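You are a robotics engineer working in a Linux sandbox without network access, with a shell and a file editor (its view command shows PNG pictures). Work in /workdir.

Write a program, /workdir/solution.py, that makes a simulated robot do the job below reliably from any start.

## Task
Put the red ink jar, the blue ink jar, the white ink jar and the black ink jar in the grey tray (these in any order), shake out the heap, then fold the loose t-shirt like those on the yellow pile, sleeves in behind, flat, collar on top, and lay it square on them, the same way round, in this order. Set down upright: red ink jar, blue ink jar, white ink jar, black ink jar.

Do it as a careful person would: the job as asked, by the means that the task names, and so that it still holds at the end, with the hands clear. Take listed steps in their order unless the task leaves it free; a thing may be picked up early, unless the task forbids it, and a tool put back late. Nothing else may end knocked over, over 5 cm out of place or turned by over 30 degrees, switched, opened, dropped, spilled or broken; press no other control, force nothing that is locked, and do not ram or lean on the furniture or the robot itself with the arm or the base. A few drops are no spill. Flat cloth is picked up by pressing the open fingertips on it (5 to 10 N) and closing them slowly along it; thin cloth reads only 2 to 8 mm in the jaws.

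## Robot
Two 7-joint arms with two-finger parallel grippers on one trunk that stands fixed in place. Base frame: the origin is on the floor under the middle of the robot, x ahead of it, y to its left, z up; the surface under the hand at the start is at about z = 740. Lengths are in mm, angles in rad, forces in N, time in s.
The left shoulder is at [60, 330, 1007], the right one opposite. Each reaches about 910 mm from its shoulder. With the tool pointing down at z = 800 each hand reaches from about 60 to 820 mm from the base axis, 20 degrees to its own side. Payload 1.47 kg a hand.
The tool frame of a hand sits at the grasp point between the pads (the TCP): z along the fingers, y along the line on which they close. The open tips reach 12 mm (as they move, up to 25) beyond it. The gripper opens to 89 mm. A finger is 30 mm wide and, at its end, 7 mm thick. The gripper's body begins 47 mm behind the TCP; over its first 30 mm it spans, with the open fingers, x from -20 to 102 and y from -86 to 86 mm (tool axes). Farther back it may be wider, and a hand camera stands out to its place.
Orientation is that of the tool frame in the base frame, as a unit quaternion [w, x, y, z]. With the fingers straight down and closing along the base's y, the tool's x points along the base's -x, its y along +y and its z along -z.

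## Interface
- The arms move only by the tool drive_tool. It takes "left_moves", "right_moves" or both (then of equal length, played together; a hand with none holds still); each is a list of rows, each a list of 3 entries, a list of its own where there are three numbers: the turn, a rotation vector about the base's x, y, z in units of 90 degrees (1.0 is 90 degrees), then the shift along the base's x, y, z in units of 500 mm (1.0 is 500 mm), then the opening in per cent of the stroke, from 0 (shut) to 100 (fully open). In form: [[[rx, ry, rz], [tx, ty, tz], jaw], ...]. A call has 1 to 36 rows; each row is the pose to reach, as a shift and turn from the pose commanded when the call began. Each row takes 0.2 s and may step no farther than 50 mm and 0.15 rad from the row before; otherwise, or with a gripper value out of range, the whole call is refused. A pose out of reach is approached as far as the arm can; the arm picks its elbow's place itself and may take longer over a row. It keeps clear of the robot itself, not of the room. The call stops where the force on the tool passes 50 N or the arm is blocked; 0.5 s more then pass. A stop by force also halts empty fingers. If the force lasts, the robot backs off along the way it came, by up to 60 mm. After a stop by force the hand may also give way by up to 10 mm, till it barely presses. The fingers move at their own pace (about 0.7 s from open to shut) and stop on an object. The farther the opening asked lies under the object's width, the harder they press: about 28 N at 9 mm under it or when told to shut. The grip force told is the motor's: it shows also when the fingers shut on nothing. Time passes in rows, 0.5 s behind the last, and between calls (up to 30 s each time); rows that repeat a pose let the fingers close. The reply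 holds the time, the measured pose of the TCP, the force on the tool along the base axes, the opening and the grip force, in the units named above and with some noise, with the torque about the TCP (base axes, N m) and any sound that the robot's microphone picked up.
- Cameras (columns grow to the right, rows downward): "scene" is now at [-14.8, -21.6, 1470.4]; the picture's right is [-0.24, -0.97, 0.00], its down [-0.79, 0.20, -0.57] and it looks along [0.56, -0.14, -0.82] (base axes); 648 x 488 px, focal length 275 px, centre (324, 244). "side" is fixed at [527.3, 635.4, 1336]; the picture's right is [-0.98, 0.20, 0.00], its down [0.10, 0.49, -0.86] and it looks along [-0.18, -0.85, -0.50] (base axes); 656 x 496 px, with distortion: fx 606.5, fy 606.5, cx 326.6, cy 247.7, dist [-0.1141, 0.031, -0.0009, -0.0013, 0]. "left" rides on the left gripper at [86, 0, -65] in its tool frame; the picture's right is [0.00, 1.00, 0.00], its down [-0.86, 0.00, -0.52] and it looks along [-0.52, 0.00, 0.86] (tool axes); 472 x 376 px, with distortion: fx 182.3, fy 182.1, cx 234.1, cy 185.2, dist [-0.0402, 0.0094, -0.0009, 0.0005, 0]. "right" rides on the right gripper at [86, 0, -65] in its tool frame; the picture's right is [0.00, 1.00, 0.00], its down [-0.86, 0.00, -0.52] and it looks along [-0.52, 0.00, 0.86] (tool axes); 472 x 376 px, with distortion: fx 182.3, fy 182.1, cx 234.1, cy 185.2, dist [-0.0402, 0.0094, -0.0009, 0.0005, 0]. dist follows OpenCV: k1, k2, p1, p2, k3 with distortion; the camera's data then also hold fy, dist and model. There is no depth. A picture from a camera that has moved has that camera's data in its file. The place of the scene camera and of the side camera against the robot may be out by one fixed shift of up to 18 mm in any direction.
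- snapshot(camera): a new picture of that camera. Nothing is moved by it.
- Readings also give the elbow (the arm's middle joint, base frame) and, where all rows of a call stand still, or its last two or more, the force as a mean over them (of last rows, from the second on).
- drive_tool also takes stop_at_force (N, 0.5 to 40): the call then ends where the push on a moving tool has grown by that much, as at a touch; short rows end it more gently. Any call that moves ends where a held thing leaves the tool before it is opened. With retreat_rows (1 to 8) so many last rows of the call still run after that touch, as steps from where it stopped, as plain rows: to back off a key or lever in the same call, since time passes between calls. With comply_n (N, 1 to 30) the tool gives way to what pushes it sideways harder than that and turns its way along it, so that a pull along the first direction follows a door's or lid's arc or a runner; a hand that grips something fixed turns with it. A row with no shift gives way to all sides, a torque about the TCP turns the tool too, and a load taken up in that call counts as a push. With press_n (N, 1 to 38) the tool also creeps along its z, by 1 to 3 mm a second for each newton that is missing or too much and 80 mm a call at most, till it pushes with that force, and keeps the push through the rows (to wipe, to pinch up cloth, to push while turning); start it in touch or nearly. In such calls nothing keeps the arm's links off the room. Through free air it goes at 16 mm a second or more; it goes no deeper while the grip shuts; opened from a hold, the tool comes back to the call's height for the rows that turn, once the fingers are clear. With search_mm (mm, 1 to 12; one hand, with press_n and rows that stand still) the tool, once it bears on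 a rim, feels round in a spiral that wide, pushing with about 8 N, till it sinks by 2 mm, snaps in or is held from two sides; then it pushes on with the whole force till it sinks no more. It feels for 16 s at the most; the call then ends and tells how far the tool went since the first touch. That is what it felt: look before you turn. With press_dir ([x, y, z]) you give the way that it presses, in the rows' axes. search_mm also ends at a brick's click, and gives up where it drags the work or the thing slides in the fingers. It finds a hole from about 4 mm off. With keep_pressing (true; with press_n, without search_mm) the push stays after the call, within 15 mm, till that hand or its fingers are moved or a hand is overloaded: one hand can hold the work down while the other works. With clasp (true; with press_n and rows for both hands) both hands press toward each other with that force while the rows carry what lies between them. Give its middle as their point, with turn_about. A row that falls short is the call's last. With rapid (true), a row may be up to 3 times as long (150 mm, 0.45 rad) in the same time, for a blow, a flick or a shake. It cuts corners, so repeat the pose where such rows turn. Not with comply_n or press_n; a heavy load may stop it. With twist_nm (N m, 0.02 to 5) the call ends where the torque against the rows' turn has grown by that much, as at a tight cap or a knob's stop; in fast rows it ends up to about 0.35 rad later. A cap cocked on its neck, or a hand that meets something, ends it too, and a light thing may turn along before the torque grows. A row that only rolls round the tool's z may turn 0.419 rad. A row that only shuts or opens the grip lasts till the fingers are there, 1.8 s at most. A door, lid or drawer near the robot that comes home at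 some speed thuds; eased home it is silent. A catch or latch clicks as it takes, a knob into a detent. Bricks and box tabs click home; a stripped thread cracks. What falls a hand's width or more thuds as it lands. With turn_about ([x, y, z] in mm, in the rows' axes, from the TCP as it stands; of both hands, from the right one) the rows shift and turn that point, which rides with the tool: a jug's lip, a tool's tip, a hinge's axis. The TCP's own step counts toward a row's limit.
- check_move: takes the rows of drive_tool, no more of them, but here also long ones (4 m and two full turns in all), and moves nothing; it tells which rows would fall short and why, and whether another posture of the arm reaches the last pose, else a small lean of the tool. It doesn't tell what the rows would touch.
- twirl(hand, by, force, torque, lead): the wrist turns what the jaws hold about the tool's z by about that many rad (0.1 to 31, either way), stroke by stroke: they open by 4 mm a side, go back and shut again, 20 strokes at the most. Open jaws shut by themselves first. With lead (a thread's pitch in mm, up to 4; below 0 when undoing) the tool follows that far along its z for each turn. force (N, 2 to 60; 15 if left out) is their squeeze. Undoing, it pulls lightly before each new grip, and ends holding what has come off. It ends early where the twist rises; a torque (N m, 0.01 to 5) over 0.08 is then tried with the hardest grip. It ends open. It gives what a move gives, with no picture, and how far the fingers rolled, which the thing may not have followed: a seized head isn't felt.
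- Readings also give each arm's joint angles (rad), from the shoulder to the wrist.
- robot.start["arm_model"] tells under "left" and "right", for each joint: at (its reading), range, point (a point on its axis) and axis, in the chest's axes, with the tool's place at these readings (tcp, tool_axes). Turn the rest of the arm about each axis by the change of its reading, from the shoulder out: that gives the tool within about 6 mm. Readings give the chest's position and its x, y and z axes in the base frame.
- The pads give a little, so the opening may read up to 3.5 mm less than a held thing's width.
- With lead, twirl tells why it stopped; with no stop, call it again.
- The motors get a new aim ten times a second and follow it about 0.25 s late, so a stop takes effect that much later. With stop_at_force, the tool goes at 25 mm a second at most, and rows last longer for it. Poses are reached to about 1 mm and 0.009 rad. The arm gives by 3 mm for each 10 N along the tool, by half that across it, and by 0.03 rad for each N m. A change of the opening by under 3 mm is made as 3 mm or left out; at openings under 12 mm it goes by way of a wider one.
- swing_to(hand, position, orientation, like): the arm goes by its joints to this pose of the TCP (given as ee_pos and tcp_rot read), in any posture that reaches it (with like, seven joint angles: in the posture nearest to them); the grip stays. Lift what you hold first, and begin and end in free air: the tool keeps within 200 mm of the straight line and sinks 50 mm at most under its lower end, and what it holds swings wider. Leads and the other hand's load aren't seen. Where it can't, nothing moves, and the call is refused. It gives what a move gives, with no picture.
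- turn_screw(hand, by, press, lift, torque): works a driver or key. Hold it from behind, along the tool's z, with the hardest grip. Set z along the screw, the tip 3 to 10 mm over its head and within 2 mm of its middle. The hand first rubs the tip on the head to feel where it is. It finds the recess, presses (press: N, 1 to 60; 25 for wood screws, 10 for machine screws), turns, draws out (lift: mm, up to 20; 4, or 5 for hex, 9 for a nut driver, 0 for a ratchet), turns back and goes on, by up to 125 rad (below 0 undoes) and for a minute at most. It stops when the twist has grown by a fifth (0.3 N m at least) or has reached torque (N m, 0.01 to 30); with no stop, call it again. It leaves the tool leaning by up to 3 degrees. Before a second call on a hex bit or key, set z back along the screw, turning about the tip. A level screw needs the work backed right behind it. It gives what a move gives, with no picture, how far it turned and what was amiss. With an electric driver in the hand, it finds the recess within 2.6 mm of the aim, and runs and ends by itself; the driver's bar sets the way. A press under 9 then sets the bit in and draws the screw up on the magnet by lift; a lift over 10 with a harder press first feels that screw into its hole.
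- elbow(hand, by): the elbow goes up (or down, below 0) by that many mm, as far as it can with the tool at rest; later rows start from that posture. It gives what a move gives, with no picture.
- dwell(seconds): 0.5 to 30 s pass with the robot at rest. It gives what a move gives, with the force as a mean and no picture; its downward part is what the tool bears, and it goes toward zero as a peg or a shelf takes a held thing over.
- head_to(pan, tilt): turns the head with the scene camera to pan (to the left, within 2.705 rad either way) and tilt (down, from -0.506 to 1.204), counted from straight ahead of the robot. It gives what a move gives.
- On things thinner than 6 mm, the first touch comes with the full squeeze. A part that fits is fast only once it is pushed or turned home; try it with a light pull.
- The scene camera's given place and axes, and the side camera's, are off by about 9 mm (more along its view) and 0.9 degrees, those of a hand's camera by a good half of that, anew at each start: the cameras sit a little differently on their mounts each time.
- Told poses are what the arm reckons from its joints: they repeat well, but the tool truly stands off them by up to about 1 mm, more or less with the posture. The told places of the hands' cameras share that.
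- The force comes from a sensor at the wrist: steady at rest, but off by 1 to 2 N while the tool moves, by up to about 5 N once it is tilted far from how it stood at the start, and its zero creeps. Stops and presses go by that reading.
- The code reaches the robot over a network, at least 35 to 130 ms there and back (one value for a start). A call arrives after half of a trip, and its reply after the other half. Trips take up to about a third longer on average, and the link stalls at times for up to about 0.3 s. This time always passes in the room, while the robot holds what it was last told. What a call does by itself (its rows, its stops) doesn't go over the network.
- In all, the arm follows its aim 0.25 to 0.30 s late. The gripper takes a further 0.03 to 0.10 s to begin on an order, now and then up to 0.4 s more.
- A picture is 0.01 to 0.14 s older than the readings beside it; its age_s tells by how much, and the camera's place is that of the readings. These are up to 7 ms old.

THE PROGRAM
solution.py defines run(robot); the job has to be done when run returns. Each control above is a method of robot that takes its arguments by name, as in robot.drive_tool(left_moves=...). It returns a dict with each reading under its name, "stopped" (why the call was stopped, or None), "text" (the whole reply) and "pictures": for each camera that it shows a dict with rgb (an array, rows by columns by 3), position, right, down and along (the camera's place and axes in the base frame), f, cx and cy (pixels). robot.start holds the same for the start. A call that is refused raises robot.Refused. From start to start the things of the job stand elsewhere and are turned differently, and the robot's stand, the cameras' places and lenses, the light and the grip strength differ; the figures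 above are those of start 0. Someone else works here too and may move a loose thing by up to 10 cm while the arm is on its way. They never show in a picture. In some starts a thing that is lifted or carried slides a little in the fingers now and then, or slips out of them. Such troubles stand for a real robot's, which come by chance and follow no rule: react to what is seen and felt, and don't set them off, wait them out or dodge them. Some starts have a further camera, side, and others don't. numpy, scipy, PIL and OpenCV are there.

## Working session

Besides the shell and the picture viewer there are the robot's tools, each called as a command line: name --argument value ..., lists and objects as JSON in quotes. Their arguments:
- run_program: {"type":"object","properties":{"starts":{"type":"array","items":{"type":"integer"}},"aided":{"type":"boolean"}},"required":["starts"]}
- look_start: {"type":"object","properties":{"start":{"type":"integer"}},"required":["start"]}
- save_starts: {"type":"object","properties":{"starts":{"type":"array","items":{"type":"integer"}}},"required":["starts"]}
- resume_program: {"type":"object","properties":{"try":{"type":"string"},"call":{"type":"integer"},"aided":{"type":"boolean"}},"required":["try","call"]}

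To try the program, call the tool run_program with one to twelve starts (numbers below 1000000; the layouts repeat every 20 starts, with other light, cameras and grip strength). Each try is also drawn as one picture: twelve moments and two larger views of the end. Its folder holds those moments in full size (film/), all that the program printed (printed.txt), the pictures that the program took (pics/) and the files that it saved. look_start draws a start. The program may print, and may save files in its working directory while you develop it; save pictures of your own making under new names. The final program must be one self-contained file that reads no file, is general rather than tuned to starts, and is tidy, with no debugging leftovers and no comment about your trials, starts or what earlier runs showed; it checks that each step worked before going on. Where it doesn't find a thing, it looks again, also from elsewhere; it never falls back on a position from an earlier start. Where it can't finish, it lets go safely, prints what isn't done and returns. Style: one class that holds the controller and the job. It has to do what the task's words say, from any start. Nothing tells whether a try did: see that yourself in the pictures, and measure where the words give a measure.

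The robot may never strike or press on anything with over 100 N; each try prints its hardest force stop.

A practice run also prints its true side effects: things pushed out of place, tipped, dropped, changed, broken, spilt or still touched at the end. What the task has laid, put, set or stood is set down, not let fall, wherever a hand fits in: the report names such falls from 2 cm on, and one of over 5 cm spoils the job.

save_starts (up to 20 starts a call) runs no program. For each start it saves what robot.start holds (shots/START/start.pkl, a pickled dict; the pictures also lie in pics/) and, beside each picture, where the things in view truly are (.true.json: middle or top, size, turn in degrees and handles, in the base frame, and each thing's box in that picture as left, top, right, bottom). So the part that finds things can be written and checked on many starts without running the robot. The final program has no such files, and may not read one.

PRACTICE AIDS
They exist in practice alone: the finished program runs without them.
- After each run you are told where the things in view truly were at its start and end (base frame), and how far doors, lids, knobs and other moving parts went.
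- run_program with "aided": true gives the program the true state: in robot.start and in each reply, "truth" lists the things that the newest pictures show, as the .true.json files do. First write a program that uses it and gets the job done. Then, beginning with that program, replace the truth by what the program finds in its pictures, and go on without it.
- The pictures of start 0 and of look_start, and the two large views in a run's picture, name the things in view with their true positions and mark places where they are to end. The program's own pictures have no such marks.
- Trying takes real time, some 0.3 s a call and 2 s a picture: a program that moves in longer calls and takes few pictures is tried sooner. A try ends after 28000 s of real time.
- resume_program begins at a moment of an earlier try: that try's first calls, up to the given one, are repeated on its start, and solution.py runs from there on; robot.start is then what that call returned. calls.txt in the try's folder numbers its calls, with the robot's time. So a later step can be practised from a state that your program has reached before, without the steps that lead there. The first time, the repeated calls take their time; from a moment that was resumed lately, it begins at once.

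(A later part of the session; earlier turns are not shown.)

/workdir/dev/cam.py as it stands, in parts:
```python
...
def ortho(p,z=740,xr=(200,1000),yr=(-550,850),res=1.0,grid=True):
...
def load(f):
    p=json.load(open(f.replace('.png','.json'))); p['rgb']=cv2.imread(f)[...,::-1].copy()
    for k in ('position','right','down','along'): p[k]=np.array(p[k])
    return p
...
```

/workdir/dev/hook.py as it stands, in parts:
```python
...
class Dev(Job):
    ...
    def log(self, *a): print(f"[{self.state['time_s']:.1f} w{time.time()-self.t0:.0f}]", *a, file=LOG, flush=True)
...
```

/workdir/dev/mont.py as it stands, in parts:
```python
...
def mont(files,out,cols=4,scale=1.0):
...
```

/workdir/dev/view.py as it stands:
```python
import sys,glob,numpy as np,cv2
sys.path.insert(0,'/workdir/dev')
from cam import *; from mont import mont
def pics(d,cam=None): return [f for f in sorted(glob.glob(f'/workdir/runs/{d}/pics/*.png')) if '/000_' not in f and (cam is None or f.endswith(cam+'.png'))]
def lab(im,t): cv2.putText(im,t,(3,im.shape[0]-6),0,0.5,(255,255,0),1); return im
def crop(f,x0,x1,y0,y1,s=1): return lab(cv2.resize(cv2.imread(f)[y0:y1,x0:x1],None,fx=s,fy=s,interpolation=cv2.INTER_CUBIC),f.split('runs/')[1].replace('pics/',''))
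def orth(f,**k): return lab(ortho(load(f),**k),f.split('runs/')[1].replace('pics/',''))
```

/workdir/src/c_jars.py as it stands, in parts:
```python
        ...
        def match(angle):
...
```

run_program --starts '[0,1,2,3,5,8,10,12,4,6,7,11]' --aided true

```text
start 0: the program ran to its end; ended at 139 s after 87 calls; force stops 1, the hardest at 50 N; side effects: none; picture: runs/009_start0/film.png
truly, at the start (base frame, mm): red ink jar middle [425.0, -236.0, 774.0], turned -179.0 degrees; jar tray top [556.0, -273.0, 753.0], turned -89.0 degrees; blue ink jar middle [427.0, -316.0, 774.0], turned -139.0 degrees; white ink jar middle [353.0, -237.0, 774.0], turned -99.0 degrees; black ink jar middle [355.0, -317.0, 774.0], turned -59.0 degrees; yellow t-shirt middle [539.0, 93.0, 772.0], its own corners (two of the hem, then the upper outer ends) [[460.0, 89.0, 741.0], [532.0, 97.0, 741.0], [588.0, -5.0, 741.0], [484.0, 170.0, 741.0]], the middle of its top edge [623.0, 71.0, 745.0], 21% lying open; jar board middle [476.0, -275.0, 744.0], turned -89.0 degrees; grey tray middle [556.0, -273.0, 761.0], turned -89.0 degrees
truly, at the end (base frame, mm): red ink jar middle [401.0, -254.0, 774.0], turned 180.0 degrees; jar tray top [556.0, -273.0, 753.0], turned -89.0 degrees; blue ink jar middle [427.0, -316.0, 774.0], turned -139.0 degrees; white ink jar middle [353.0, -237.0, 774.0], turned -99.0 degrees; black ink jar middle [355.0, -317.0, 774.0], turned -59.0 degrees; yellow t-shirt middle [537.0, 53.0, 750.0], its own corners (two of the hem, then the upper outer ends) [[759.0, 70.0, 748.0], [738.0, 38.0, 757.0], [458.0, 72.0, 756.0], [452.0, 5.0, 757.0]], the middle of its top edge [342.0, 78.0, 742.0], 42% lying open; jar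 board middle [476.0, -275.0, 744.0], turned -89.0 degrees; grey tray middle [556.0, -273.0, 761.0], turned -89.0 degrees; folded yellow t-shirt middle [509.0, 425.0, 771.0], turned -74.0 degrees; folded yellow t-shirt middle [518.0, 437.0, 750.0], turned -77.0 degrees
  return _methods._mean(a, axis=axis, dtype=dtype,
  ret = ret.dtype.type(ret / rcount)

    if not self.pinch(grasps, jaw=44, height=1):
           ~~~~~~~~~~^^^^^^^^^^^^^^^^^^^^^^^^^^
  File "solution.py", line 556, in pinch
    approach[hand] = [self.tips_at(hand, start, z, yaw, lean, jaw) for z in (over, height + 14)]
                      ~~~~~~~~~~~~^^^^^^^^^^^^^^^^^^^^^^^^^^^^^^^^
  File "solution.py", line 85, in tips_at
    axes = self.orientation(yaw, *lean).as_matrix()
           ~~~~~~~~~~~~~~~~^^^^^^^^^^^^
  File "solution.py", line 68, in orientation
    return lean * Rotation.from_euler("yz", [180, yaw], degrees=True)
           ~~~~~^~~~~~~~~~~~~~~~~~~~~~~~~~~~~~~~~~~~~~~~~~~~~~~~~~~~~
  File "scipy/spatial/transform/_rotation.pyx", line 2692, in scipy.spatial.transform._rotation.Rotation.__mul__
  File "scipy/spatial/transform/_rotation.pyx", line 870, in scipy.spatial.transform._rotation.Rotation.__init__
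ValueError: Found zero norm quaternions in `quat`.

start 1: the program ran to its end; ended at 172 s after 112 calls; force stops 1, the hardest at 50 N; side effects: none; picture: runs/009_start1/film.png
truly, at the start (base frame, mm): red ink jar middle [438.0, -223.0, 774.0], turned 175.0 degrees; jar tray top [564.0, -274.0, 753.0], turned -95.0 degrees; blue ink jar middle [431.0, -303.0, 774.0], turned -145.0 degrees; white ink jar middle [366.0, -217.0, 774.0], turned -105.0 degrees; black ink jar middle [359.0, -297.0, 774.0], turned -65.0 degrees; yellow t-shirt middle [539.0, 93.0, 772.0], its own corners (two of the hem, then the upper outer ends) [[460.0, 89.0, 741.0], [532.0, 97.0, 741.0], [588.0, -5.0, 741.0], [484.0, 170.0, 741.0]], the middle of its top edge [623.0, 71.0, 745.0], 21% lying open; jar board middle [484.0, -267.0, 744.0], turned -95.0 degrees; grey tray middle [564.0, -274.0, 761.0], turned -95.0 degrees
truly, at the end (base frame, mm): red ink jar middle [438.0, -223.0, 774.0], turned 175.0 degrees; jar tray top [564.0, -274.0, 753.0], turned -95.0 degrees; blue ink jar middle [431.0, -303.0, 774.0], turned -145.0 degrees; white ink jar middle [366.0, -217.0, 774.0], turned -105.0 degrees; black ink jar middle [359.0, -297.0, 774.0], turned -65.0 degrees; yellow t-shirt middle [552.0, 420.0, 797.0], its own corners (two of the hem, then the upper outer ends) [[575.0, 521.0, 782.0], [651.0, 354.0, 778.0], [636.0, 327.0, 751.0], [503.0, 475.0, 784.0]], the middle of its top edge [646.0, 458.0, 792.0], 28% lying open; folded yellow t-shirt middle [531.0, 403.0, 771.0], turned -66.0 degrees; jar board middle [484.0, -267.0, 744.0], turned -95.0 degrees; grey tray middle [564.0, -274.0, 761.0], turned -95.0 degrees; folded yellow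 t-shirt middle [531.0, 421.0, 750.0], turned -61.0 degrees

start 2: the program ran to its end; ended at 169 s after 106 calls; force stops 0; side effects: none; picture: runs/009_start2/film.png
truly, at the start (base frame, mm): red ink jar middle [446.0, -232.0, 774.0], turned -178.0 degrees; jar tray top [577.0, -268.0, 753.0], turned -88.0 degrees; blue ink jar middle [448.0, -312.0, 774.0], turned -138.0 degrees; white ink jar middle [374.0, -234.0, 774.0], turned -98.0 degrees; black ink jar middle [376.0, -314.0, 774.0], turned -58.0 degrees; yellow t-shirt middle [539.0, 93.0, 772.0], its own corners (two of the hem, then the upper outer ends) [[460.0, 89.0, 741.0], [532.0, 97.0, 741.0], [588.0, -5.0, 741.0], [484.0, 170.0, 741.0]], the middle of its top edge [623.0, 71.0, 745.0], 21% lying open; jar board middle [497.0, -270.0, 744.0], turned -88.0 degrees; grey tray middle [577.0, -268.0, 761.0], turned -88.0 degrees
truly, at the end (base frame, mm): red ink jar middle [446.0, -232.0, 774.0], turned -178.0 degrees; jar tray top [577.0, -268.0, 753.0], turned -88.0 degrees; blue ink jar middle [448.0, -312.0, 774.0], turned -138.0 degrees; white ink jar middle [374.0, -234.0, 774.0], turned -98.0 degrees; black ink jar middle [376.0, -314.0, 774.0], turned -58.0 degrees; yellow t-shirt middle [525.0, 408.0, 802.0], its own corners (two of the hem, then the upper outer ends) [[636.0, 385.0, 768.0], [631.0, 465.0, 755.0], [529.0, 385.0, 818.0], [511.0, 342.0, 791.0]], the middle of its top edge [601.0, 402.0, 790.0], 25% lying open; folded yellow t-shirt middle [511.0, 402.0, 771.0], turned -92.0 degrees; jar board middle [497.0, -270.0, 744.0], turned -88.0 degrees; folded yellow t-shirt middle [521.0, 403.0, 750.0], turned -95.0 degrees; grey tray middle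 [577.0, -268.0, 761.0], turned -88.0 degrees

start 3: the program ran to its end; ended at 30 s after 22 calls; force stops 0; side effects: none; picture: runs/009_start3/film.png
truly, at the start (base frame, mm): red ink jar middle [442.0, -215.0, 774.0], turned 174.0 degrees; jar tray top [568.0, -267.0, 753.0], turned -96.0 degrees; blue ink jar middle [434.0, -294.0, 774.0], turned -146.0 degrees; white ink jar middle [371.0, -207.0, 774.0], turned -106.0 degrees; black ink jar middle [363.0, -287.0, 774.0], turned -66.0 degrees; yellow t-shirt middle [539.0, 93.0, 772.0], its own corners (two of the hem, then the upper outer ends) [[460.0, 89.0, 741.0], [532.0, 97.0, 741.0], [588.0, -5.0, 741.0], [484.0, 170.0, 741.0]], the middle of its top edge [623.0, 71.0, 745.0], 21% lying open; jar board middle [488.0, -259.0, 744.0], turned -96.0 degrees; grey tray middle [568.0, -267.0, 761.0], turned -96.0 degrees; folded yellow t-shirt middle [486.0, 422.0, 771.0], turned -78.0 degrees; folded yellow t-shirt middle [497.0, 434.0, 750.0], turned -81.0 degrees
truly, at the end (base frame, mm): red ink jar middle [442.0, -215.0, 774.0], turned 174.0 degrees; jar tray top [568.0, -267.0, 753.0], turned -96.0 degrees; blue ink jar middle [434.0, -294.0, 774.0], turned -146.0 degrees; white ink jar middle [371.0, -207.0, 774.0], turned -106.0 degrees; black ink jar middle [363.0, -287.0, 774.0], turned -66.0 degrees; yellow t-shirt middle [539.0, 93.0, 772.0], its own corners (two of the hem, then the upper outer ends) [[460.0, 89.0, 741.0], [532.0, 97.0, 741.0], [588.0, -5.0, 741.0], [484.0, 170.0, 741.0]], the middle of its top edge [623.0, 71.0, 745.0], 21% lying open; jar board middle [488.0, -259.0, 744.0], turned -96.0 degrees; grey tray middle [568.0, -267.0, 761.0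], turned -96.0 degrees
Traceback (most recent call last):
  File "solution.py", line 987, in run
    try: Dev(robot).run()
         ~~~~~~~~~~~~~~^^
  File "solution.py", line 913, in run
    shirt, frame = self.shake_out()
                   ~~~~~~~~~~~~~~^^
  File "solution.py", line 725, in shake_out
    shirt = self.look_at_shirt()
  File "solution.py", line 582, in look_at_shirt
    pieces = self.cloth_pieces(picture, self.table["left"] + z, spot, 420, self.pile_footprint(12))
                                                                           ~~~~~~~~~~~~~~~~~~~^^^^
  File "solution.py", line 544, in pile_footprint
    ahead = self.pile["ahead"] * (self.pile["length"] / 2 + margin)
            ~~~~~~~~~^^^^^^^^^
TypeError: 'NoneType' object is not subscriptable

start 5: the program ran to its end; ended at 163 s after 107 calls; force stops 0; side effects: none; picture: runs/009_start5/film.png
truly, at the start (base frame, mm): red ink jar middle [446.0, -219.0, 774.0], turned 177.0 degrees; jar tray top [573.0, -266.0, 753.0], turned -93.0 degrees; blue ink jar middle [441.0, -298.0, 774.0], turned -143.0 degrees; white ink jar middle [374.0, -214.0, 774.0], turned -103.0 degrees; black ink jar middle [369.0, -294.0, 774.0], turned -63.0 degrees; yellow t-shirt middle [539.0, 93.0, 772.0], its own corners (two of the hem, then the upper outer ends) [[460.0, 89.0, 741.0], [532.0, 97.0, 741.0], [588.0, -5.0, 741.0], [484.0, 170.0, 741.0]], the middle of its top edge [623.0, 71.0, 745.0], 21% lying open; jar board middle [493.0, -261.0, 744.0], turned -93.0 degrees; grey tray middle [573.0, -266.0, 761.0], turned -93.0 degrees
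truly, at the end (base frame, mm): red ink jar middle [446.0, -219.0, 774.0], turned 177.0 degrees; jar tray top [573.0, -266.0, 753.0], turned -93.0 degrees; blue ink jar middle [441.0, -298.0, 774.0], turned -143.0 degrees; white ink jar middle [374.0, -214.0, 774.0], turned -103.0 degrees; black ink jar middle [369.0, -294.0, 774.0], turned -63.0 degrees; yellow t-shirt middle [537.0, 406.0, 799.0], its own corners (two of the hem, then the upper outer ends) [[613.0, 360.0, 780.0], [599.0, 338.0, 772.0], [601.0, 304.0, 741.0], [515.0, 487.0, 782.0]], the middle of its top edge [632.0, 390.0, 813.0], 24% lying open; folded yellow t-shirt middle [503.0, 423.0, 771.0], turned -95.0 degrees; jar board middle [493.0, -261.0, 744.0], turned -93.0 degrees; folded yellow t-shirt middle [513.0, 421.0, 750.0], turned -97.0 degrees; grey tray middle [573.0, -266.0, 761.0], turned -93.0 degrees

start 8: the program ran to its end; ended at 129 s after 88 calls; force stops 0; side effects: none; picture: runs/009_start8/film.png
truly, at the start (base frame, mm): red ink jar middle [437.0, -246.0, 774.0], turned -174.0 degrees; jar tray top [570.0, -272.0, 753.0], turned -84.0 degrees; blue ink jar middle [445.0, -326.0, 774.0], turned -134.0 degrees; white ink jar middle [365.0, -254.0, 774.0], turned -94.0 degrees; black ink jar middle [374.0, -333.0, 774.0], turned -54.0 degrees; yellow t-shirt middle [539.0, 93.0, 772.0], its own corners (two of the hem, then the upper outer ends) [[460.0, 89.0, 741.0], [532.0, 97.0, 741.0], [588.0, -5.0, 741.0], [484.0, 170.0, 741.0]], the middle of its top edge [623.0, 71.0, 745.0], 21% lying open; jar board middle [491.0, -281.0, 744.0], turned -84.0 degrees; grey tray middle [570.0, -272.0, 761.0], turned -84.0 degrees
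truly, at the end (base frame, mm): red ink jar middle [437.0, -246.0, 774.0], turned -174.0 degrees; jar tray top [570.0, -272.0, 753.0], turned -84.0 degrees; blue ink jar middle [445.0, -326.0, 774.0], turned -134.0 degrees; white ink jar middle [365.0, -254.0, 774.0], turned -94.0 degrees; black ink jar middle [374.0, -333.0, 774.0], turned -54.0 degrees; yellow t-shirt middle [538.0, 68.0, 748.0], its own corners (two of the hem, then the upper outer ends) [[759.0, 109.0, 755.0], [749.0, 57.0, 757.0], [418.0, 83.0, 756.0], [471.0, 91.0, 756.0]], the middle of its top edge [341.0, 58.0, 742.0], 53% lying open; jar board middle [491.0, -281.0, 744.0], turned -84.0 degrees; grey tray middle [570.0, -272.0, 761.0], turned -84.0 degrees
  return _methods._mean(a, axis=axis, dtype=dtype,
  ret = ret.dtype.type(ret / rcount)

    if not self.pinch(grasps, jaw=44, height=1):
           ~~~~~~~~~~^^^^^^^^^^^^^^^^^^^^^^^^^^
  File "solution.py", line 556, in pinch
    approach[hand] = [self.tips_at(hand, start, z, yaw, lean, jaw) for z in (over, height + 14)]
                      ~~~~~~~~~~~~^^^^^^^^^^^^^^^^^^^^^^^^^^^^^^^^
  File "solution.py", line 85, in tips_at
    axes = self.orientation(yaw, *lean).as_matrix()
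           ~~~~~~~~~~~~~~~~^^^^^^^^^^^^
  File "solution.py", line 68, in orientation
    return lean * Rotation.from_euler("yz", [180, yaw], degrees=True)
           ~~~~~^~~~~~~~~~~~~~~~~~~~~~~~~~~~~~~~~~~~~~~~~~~~~~~~~~~~~
  File "scipy/spatial/transform/_rotation.pyx", line 2692, in scipy.spatial.transform._rotation.Rotation.__mul__
  File "scipy/spatial/transform/_rotation.pyx", line 870, in scipy.spatial.transform._rotation.Rotation.__init__
ValueError: Found zero norm quaternions in `quat`.

start 10: the program ran to its end; ended at 26 s after 22 calls; force stops 0; side effects: none; picture: runs/009_start10/film.png
truly, at the start (base frame, mm): red ink jar middle [446.0, -243.0, 774.0], turned -169.0 degrees; jar tray top [581.0, -257.0, 753.0], turned -79.0 degrees; blue ink jar middle [461.0, -321.0, 774.0], turned -129.0 degrees; white ink jar middle [375.0, -257.0, 774.0], turned -89.0 degrees; black ink jar middle [391.0, -335.0, 774.0], turned -49.0 degrees; yellow t-shirt middle [539.0, 93.0, 772.0], its own corners (two of the hem, then the upper outer ends) [[460.0, 89.0, 741.0], [532.0, 97.0, 741.0], [588.0, -5.0, 741.0], [484.0, 170.0, 741.0]], the middle of its top edge [623.0, 71.0, 745.0], 21% lying open; jar board middle [503.0, -273.0, 744.0], turned -79.0 degrees; grey tray middle [581.0, -257.0, 761.0], turned -79.0 degrees
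truly, at the end (base frame, mm): red ink jar middle [446.0, -243.0, 774.0], turned -169.0 degrees; jar tray top [581.0, -257.0, 753.0], turned -79.0 degrees; blue ink jar middle [461.0, -321.0, 774.0], turned -129.0 degrees; white ink jar middle [375.0, -257.0, 774.0], turned -89.0 degrees; black ink jar middle [391.0, -335.0, 774.0], turned -49.0 degrees; yellow t-shirt middle [539.0, 93.0, 772.0], its own corners (two of the hem, then the upper outer ends) [[460.0, 89.0, 741.0], [532.0, 97.0, 741.0], [588.0, -5.0, 741.0], [484.0, 170.0, 741.0]], the middle of its top edge [623.0, 71.0, 745.0], 21% lying open; jar board middle [503.0, -273.0, 744.0], turned -79.0 degrees; grey tray middle [581.0, -257.0, 761.0], turned -79.0 degrees
Traceback (most recent call last):
  File "solution.py", line 987, in run
    try: Dev(robot).run()
         ~~~~~~~~~~~~~~^^
  File "solution.py", line 913, in run
    shirt, frame = self.shake_out()
                   ~~~~~~~~~~~~~~^^
  File "solution.py", line 725, in shake_out
    shirt = self.look_at_shirt()
  File "solution.py", line 582, in look_at_shirt
    pieces = self.cloth_pieces(picture, self.table["left"] + z, spot, 420, self.pile_footprint(12))
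                                                                           ~~~~~~~~~~~~~~~~~~~^^^^
  File "solution.py", line 544, in pile_footprint
    ahead = self.pile["ahead"] * (self.pile["length"] / 2 + margin)
            ~~~~~~~~~^^^^^^^^^
TypeError: 'NoneType' object is not subscriptable

start 12: the program ran to its end; ended at 149 s after 100 calls; force stops 0; side effects: none; picture: runs/009_start12/film.png
truly, at the start (base frame, mm): red ink jar middle [443.0, -224.0, 774.0], turned -174.0 degrees; jar tray top [577.0, -251.0, 753.0], turned -84.0 degrees; blue ink jar middle [452.0, -304.0, 774.0], turned -134.0 degrees; white ink jar middle [372.0, -232.0, 774.0], turned -94.0 degrees; black ink jar middle [380.0, -311.0, 774.0], turned -54.0 degrees; yellow t-shirt middle [539.0, 93.0, 772.0], its own corners (two of the hem, then the upper outer ends) [[460.0, 89.0, 741.0], [532.0, 97.0, 741.0], [588.0, -5.0, 741.0], [484.0, 170.0, 741.0]], the middle of its top edge [623.0, 71.0, 745.0], 21% lying open; jar board middle [497.0, -259.0, 744.0], turned -84.0 degrees; grey tray middle [577.0, -251.0, 761.0], turned -84.0 degrees
truly, at the end (base frame, mm): red ink jar middle [443.0, -224.0, 774.0], turned -174.0 degrees; jar tray top [577.0, -251.0, 753.0], turned -84.0 degrees; blue ink jar middle [452.0, -304.0, 774.0], turned -134.0 degrees; white ink jar middle [372.0, -232.0, 774.0], turned -94.0 degrees; black ink jar middle [380.0, -311.0, 774.0], turned -54.0 degrees; yellow t-shirt middle [527.0, 440.0, 802.0], its own corners (two of the hem, then the upper outer ends) [[615.0, 454.0, 801.0], [559.0, 428.0, 784.0], [634.0, 367.0, 749.0], [525.0, 518.0, 795.0]], the middle of its top edge [623.0, 439.0, 803.0], 22%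 lying open; folded yellow t-shirt middle [506.0, 439.0, 771.0], turned -87.0 degrees; folded yellow t-shirt middle [517.0, 444.0, 750.0], turned -90.0 degrees; jar board middle [497.0, -259.0, 744.0], turned -84.0 degrees

start 4: the program ran to its end; ended at 158 s after 106 calls; force stops 0; side effects: none; picture: runs/009_start4/film.png
truly, at the start (base frame, mm): red ink jar middle [450.0, -224.0, 774.0], turned -156.0 degrees; jar tray top [585.0, -207.0, 753.0], turned -66.0 degrees; blue ink jar middle [483.0, -297.0, 774.0], turned -116.0 degrees; white ink jar middle [385.0, -254.0, 774.0], turned -76.0 degrees; black ink jar middle [418.0, -327.0, 774.0], turned -36.0 degrees; yellow t-shirt middle [533.0, 75.0, 772.0], its own corners (two of the hem, then the upper outer ends) [[612.0, 80.0, 741.0], [540.0, 71.0, 741.0], [484.0, 173.0, 741.0], [588.0, -2.0, 741.0]], the middle of its top edge [449.0, 97.0, 745.0], 20% lying open; grey tray middle [585.0, -207.0, 761.0], turned -66.0 degrees; jar board middle [512.0, -240.0, 744.0], turned -66.0 degrees
truly, at the end (base frame, mm): red ink jar middle [450.0, -224.0, 774.0], turned -156.0 degrees; jar tray top [585.0, -207.0, 753.0], turned -66.0 degrees; blue ink jar middle [483.0, -297.0, 774.0], turned -116.0 degrees; white ink jar middle [385.0, -254.0, 774.0], turned -76.0 degrees; black ink jar middle [418.0, -327.0, 774.0], turned -36.0 degrees; yellow t-shirt middle [527.0, 438.0, 793.0], its own corners (two of the hem, then the upper outer ends) [[593.0, 477.0, 783.0], [526.0, 409.0, 783.0], [600.0, 328.0, 745.0], [628.0, 523.0, 741.0]], the middle of its top edge [602.0, 380.0, 774.0], 30% lying open; folded yellow t-shirt middle [494.0, 436.0, 771.0], turned -100.0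 degrees; jar board middle [512.0, -240.0, 744.0], turned -66.0 degrees; grey tray middle [585.0, -207.0, 761.0], turned -66.0 degrees; folded yellow t-shirt middle [504.0, 433.0, 750.0], turned -103.0 degrees

start 6: the program ran to its end; ended at 165 s after 110 calls; force stops 0; side effects: none; picture: runs/009_start6/film.png
truly, at the start (base frame, mm): red ink jar middle [443.0, -209.0, 774.0], turned 170.0 degrees; jar tray top [564.0, -271.0, 753.0], turned -100.0 degrees; blue ink jar middle [429.0, -288.0, 774.0], turned -150.0 degrees; white ink jar middle [372.0, -196.0, 774.0], turned -110.0 degrees; black ink jar middle [358.0, -275.0, 774.0], turned -70.0 degrees; yellow t-shirt middle [533.0, 75.0, 772.0], its own corners (two of the hem, then the upper outer ends) [[612.0, 79.0, 741.0], [540.0, 71.0, 741.0], [484.0, 173.0, 741.0], [588.0, -2.0, 741.0]], the middle of its top edge [449.0, 97.0, 745.0], 20% lying open; jar board middle [485.0, -257.0, 744.0], turned -100.0 degrees; grey tray middle [564.0, -271.0, 761.0], turned -100.0 degrees
truly, at the end (base frame, mm): red ink jar middle [444.0, -213.0, 774.0], turned 171.0 degrees; jar tray top [566.0, -274.0, 753.0], turned -99.0 degrees; blue ink jar middle [431.0, -293.0, 774.0], turned -149.0 degrees; white ink jar middle [375.0, -208.0, 774.0], turned -105.0 degrees; black ink jar middle [360.0, -281.0, 774.0], turned -69.0 degrees; yellow t-shirt middle [498.0, 432.0, 800.0], its own corners (two of the hem, then the upper outer ends) [[566.0, 474.0, 783.0], [548.0, 374.0, 783.0], [550.0, 442.0, 790.0], [548.0, 406.0, 802.0]], the middle of its top edge [599.0, 402.0, 788.0], 27% lying open; folded yellow t-shirt middle [486.0, 422.0, 771.0], turned -98.0 degrees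; jar board middle [487.0, -262.0, 744.0], turned -99.0 degrees; folded yellow t-shirt middle [496.0, 419.0, 750.0], turned -100.0 degrees; grey tray middle [566.0, -274.0, 761.0], turned -99.0 degrees

start 7: the program ran to its end; ended at 181 s after 119 calls; force stops 0; side effects: none; picture: runs/009_start7/film.png
truly, at the start (base frame, mm): red ink jar middle [437.0, -247.0, 774.0], turned -178.0 degrees; jar tray top [569.0, -283.0, 753.0], turned -88.0 degrees; blue ink jar middle [440.0, -327.0, 774.0], turned -138.0 degrees; white ink jar middle [365.0, -249.0, 774.0], turned -98.0 degrees; black ink jar middle [368.0, -329.0, 774.0], turned -58.0 degrees; yellow t-shirt middle [533.0, 75.0, 772.0], its own corners (two of the hem, then the upper outer ends) [[612.0, 80.0, 741.0], [540.0, 71.0, 741.0], [484.0, 173.0, 741.0], [588.0, -2.0, 741.0]], the middle of its top edge [449.0, 97.0, 745.0], 20% lying open; jar board middle [489.0, -285.0, 744.0], turned -88.0 degrees; grey tray middle [569.0, -283.0, 761.0], turned -88.0 degrees
truly, at the end (base frame, mm): red ink jar middle [437.0, -247.0, 774.0], turned -178.0 degrees; jar tray top [569.0, -283.0, 753.0], turned -88.0 degrees; blue ink jar middle [440.0, -327.0, 774.0], turned -138.0 degrees; white ink jar middle [365.0, -249.0, 774.0], turned -98.0 degrees; black ink jar middle [368.0, -329.0, 774.0], turned -58.0 degrees; yellow t-shirt middle [510.0, 449.0, 796.0], its own corners (two of the hem, then the upper outer ends) [[561.0, 513.0, 783.0], [546.0, 447.0, 783.0], [573.0, 379.0, 793.0], [532.0, 544.0, 776.0]], the middle of its top edge [575.0, 449.0, 783.0], 28% lying open; folded yellow t-shirt middle [491.0, 432.0, 771.0], turned -73.0 degrees; jar board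 middle [489.0, -285.0, 744.0], turned -88.0 degrees; grey tray middle [569.0, -283.0, 761.0], turned -88.0 degrees

start 11: the program ran to its end; ended at 178 s after 116 calls; force stops 1, the hardest at 50 N; side effects: none; picture: runs/009_start11/film.png
truly, at the start (base frame, mm): red ink jar middle [442.0, -227.0, 774.0], turned -176.0 degrees; jar tray top [574.0, -258.0, 753.0], turned -86.0 degrees; blue ink jar middle [447.0, -306.0, 774.0], turned -136.0 degrees; white ink jar middle [370.0, -231.0, 774.0], turned -96.0 degrees; black ink jar middle [375.0, -311.0, 774.0], turned -56.0 degrees; yellow t-shirt middle [533.0, 75.0, 772.0], its own corners (two of the hem, then the upper outer ends) [[612.0, 79.0, 741.0], [540.0, 71.0, 741.0], [484.0, 173.0, 741.0], [588.0, -2.0, 741.0]], the middle of its top edge [449.0, 97.0, 745.0], 20% lying open; jar board middle [495.0, -263.0, 744.0], turned -86.0 degrees; grey tray middle [574.0, -258.0, 761.0], turned -86.0 degrees
truly, at the end (base frame, mm): red ink jar middle [442.0, -227.0, 774.0], turned -176.0 degrees; jar tray top [574.0, -258.0, 753.0], turned -86.0 degrees; blue ink jar middle [447.0, -306.0, 774.0], turned -136.0 degrees; white ink jar middle [370.0, -231.0, 774.0], turned -96.0 degrees; black ink jar middle [375.0, -311.0, 774.0], turned -56.0 degrees; yellow t-shirt middle [530.0, 435.0, 798.0], its own corners (two of the hem, then the upper outer ends) [[544.0, 462.0, 783.0], [565.0, 414.0, 783.0], [600.0, 358.0, 741.0], [567.0, 419.0, 790.0]], the middle of its top edge [605.0, 410.0, 762.0], 25% lying open; folded yellow t-shirt middle [491.0, 438.0, 771.0], turned -93.0 degrees; jar board middle [495.0, -263.0, 744.0], turned -86.0 degrees; folded yellow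 t-shirt middle [501.0, 439.0, 750.0], turned -95.0 degrees; grey tray middle [574.0, -258.0, 761.0], turned -86.0 degrees
```

```bash
cd /workdir && cat > dev/stages.py <<'E'
import sys,re; sys.path.insert(0,'/workdir/dev')
from view import *
import json
def stage_pics(run):
    d=f'/workdir/runs/{run}'; T=[]
    calls=open(d+'/calls.txt').read().splitlines()
    tm={}
    for l in calls:
        m=re.match(r'\s*(\d+)\D+?([\d.]+) ?s',l)
        if m: tm[int(m.group(1))]=float(m.group(2))
    L=[(tm.get(int(f.split('/')[-1].split('_')[0])),f) for f in pics(run,'left')]
    out=[]
    for l in open(d+'/log.txt'):
        m=re.match(r'\[([\d.]+) w\d+\] (flat|untuck|side -?1|half|laid|stage \S+)',l)
        if m:
            t=float(m.group(1)); c=[f for tt,f in L if tt is not None and tt<=t+.06]
            out.append((m.group(2),c[-1]))
    return out
def show(runs,out='/tmp/a.png',res=1.9,only=None,cols=6):
    ims=[]
    for r in runs:
        row=[]
        for n,f in stage_pics(r):
            if only and not any(n.startswith(o) for o in only): continue
            k=dict(z=795,xr=(330,690),yr=(260,600),res=res*340/500) if n in('laid','stage laid') else dict(xr=(280,810),yr=(-180,320),res=res)
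            im=ortho(load(f),**k); row.append(lab(im,r[4:]+' '+n+' '+f.split('/')[-1][:3]))
        row=row[-cols:]
        ims+=row+[np.zeros((10,10,3),np.uint8)]*(cols-len(row))
    mont(ims,out,cols)
if __name__=='__main__': show([f'{sys.argv[1]}_start{s}' for s in sys.argv[2:]])
E
head -5 runs/009_start0/calls.txt | cut -c1-200
```

```text
1 1.3 s head_to
2 4.2 s drive_tool
3 6.3 s drive_tool
4 8.9 s drive_tool
5 9.8 s drive_tool
```

```bash
cd /workdir && python dev/stages.py 009 0 1 8 2 5 12
```

```text
(no output)
```

View /tmp/a.png

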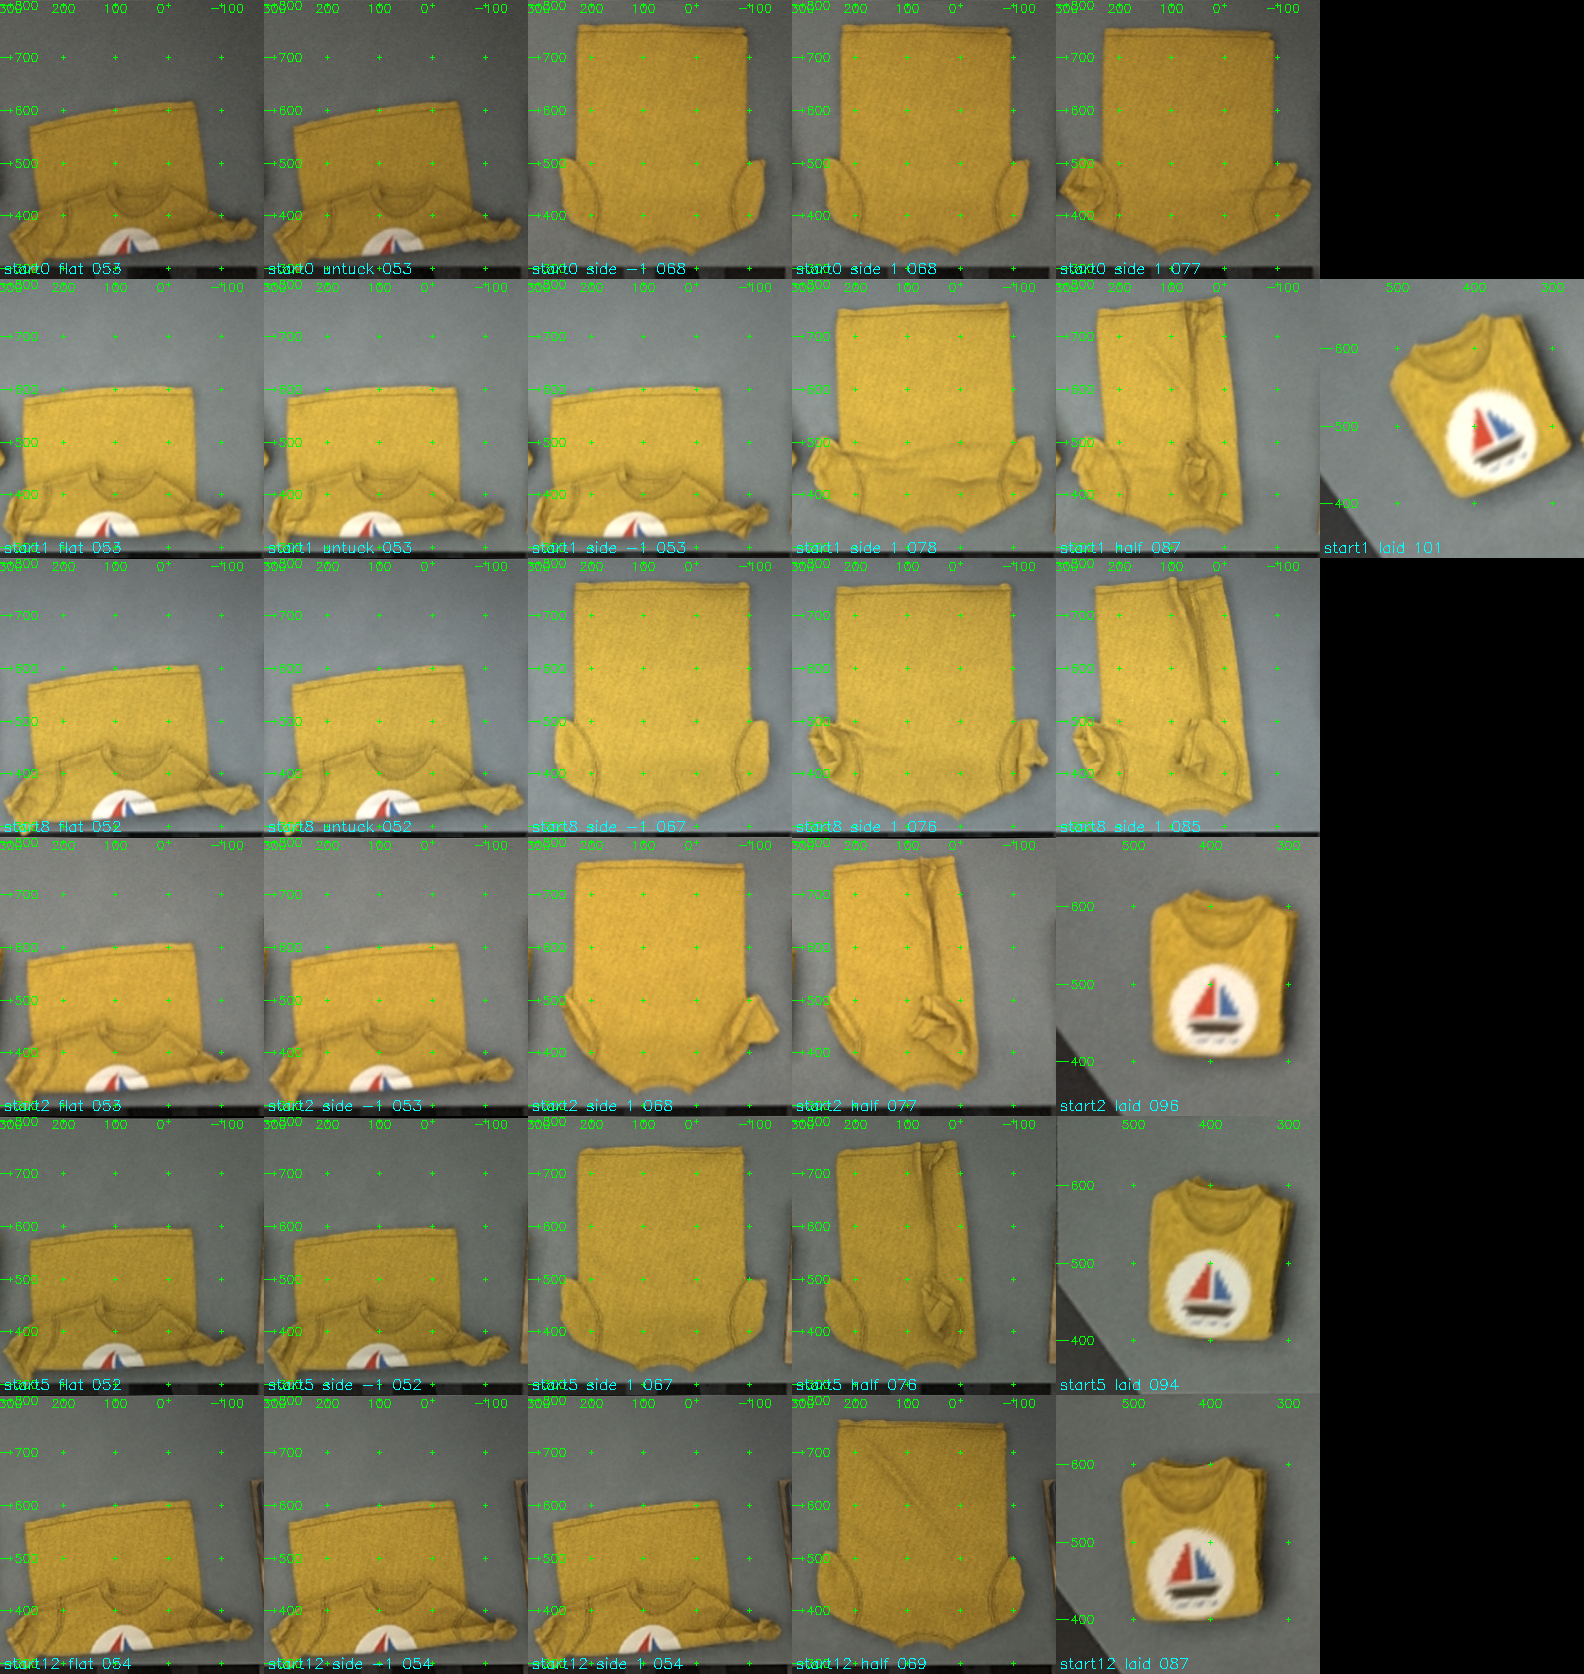

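```bash
cd /workdir && cat > dev/stages.py <<'E'
import sys,re; sys.path.insert(0,'/workdir/dev')
from view import *
def show(runs,out='/tmp/a.png',res=1.9,cols=6):
    ims=[]
    for r in runs:
        row=[]
        for f in pics(r,'left')[-cols-2:]:
            p=load(f); onpile=p['position'][1]>300
            if onpile and row and last: continue
            last=onpile
            k=dict(z=795,xr=(330,690),yr=(260,600),res=res*340/500) if onpile else dict(xr=(280,810),yr=(-180,320),res=res)
            row.append(lab(ortho(p,**k),r[4:]+' '+f.split('/')[-1][:3]))
        row=row[-cols:]
        ims+=row+[np.zeros((10,10,3),np.uint8)]*(cols-len(row))
    mont(ims,out,cols)
if __name__=='__main__': show([f'{sys.argv[1]}_start{s}' for s in sys.argv[2:]])
E
python dev/stages.py 009 0 1 8 2 5 12
```

```text
(no output)
```

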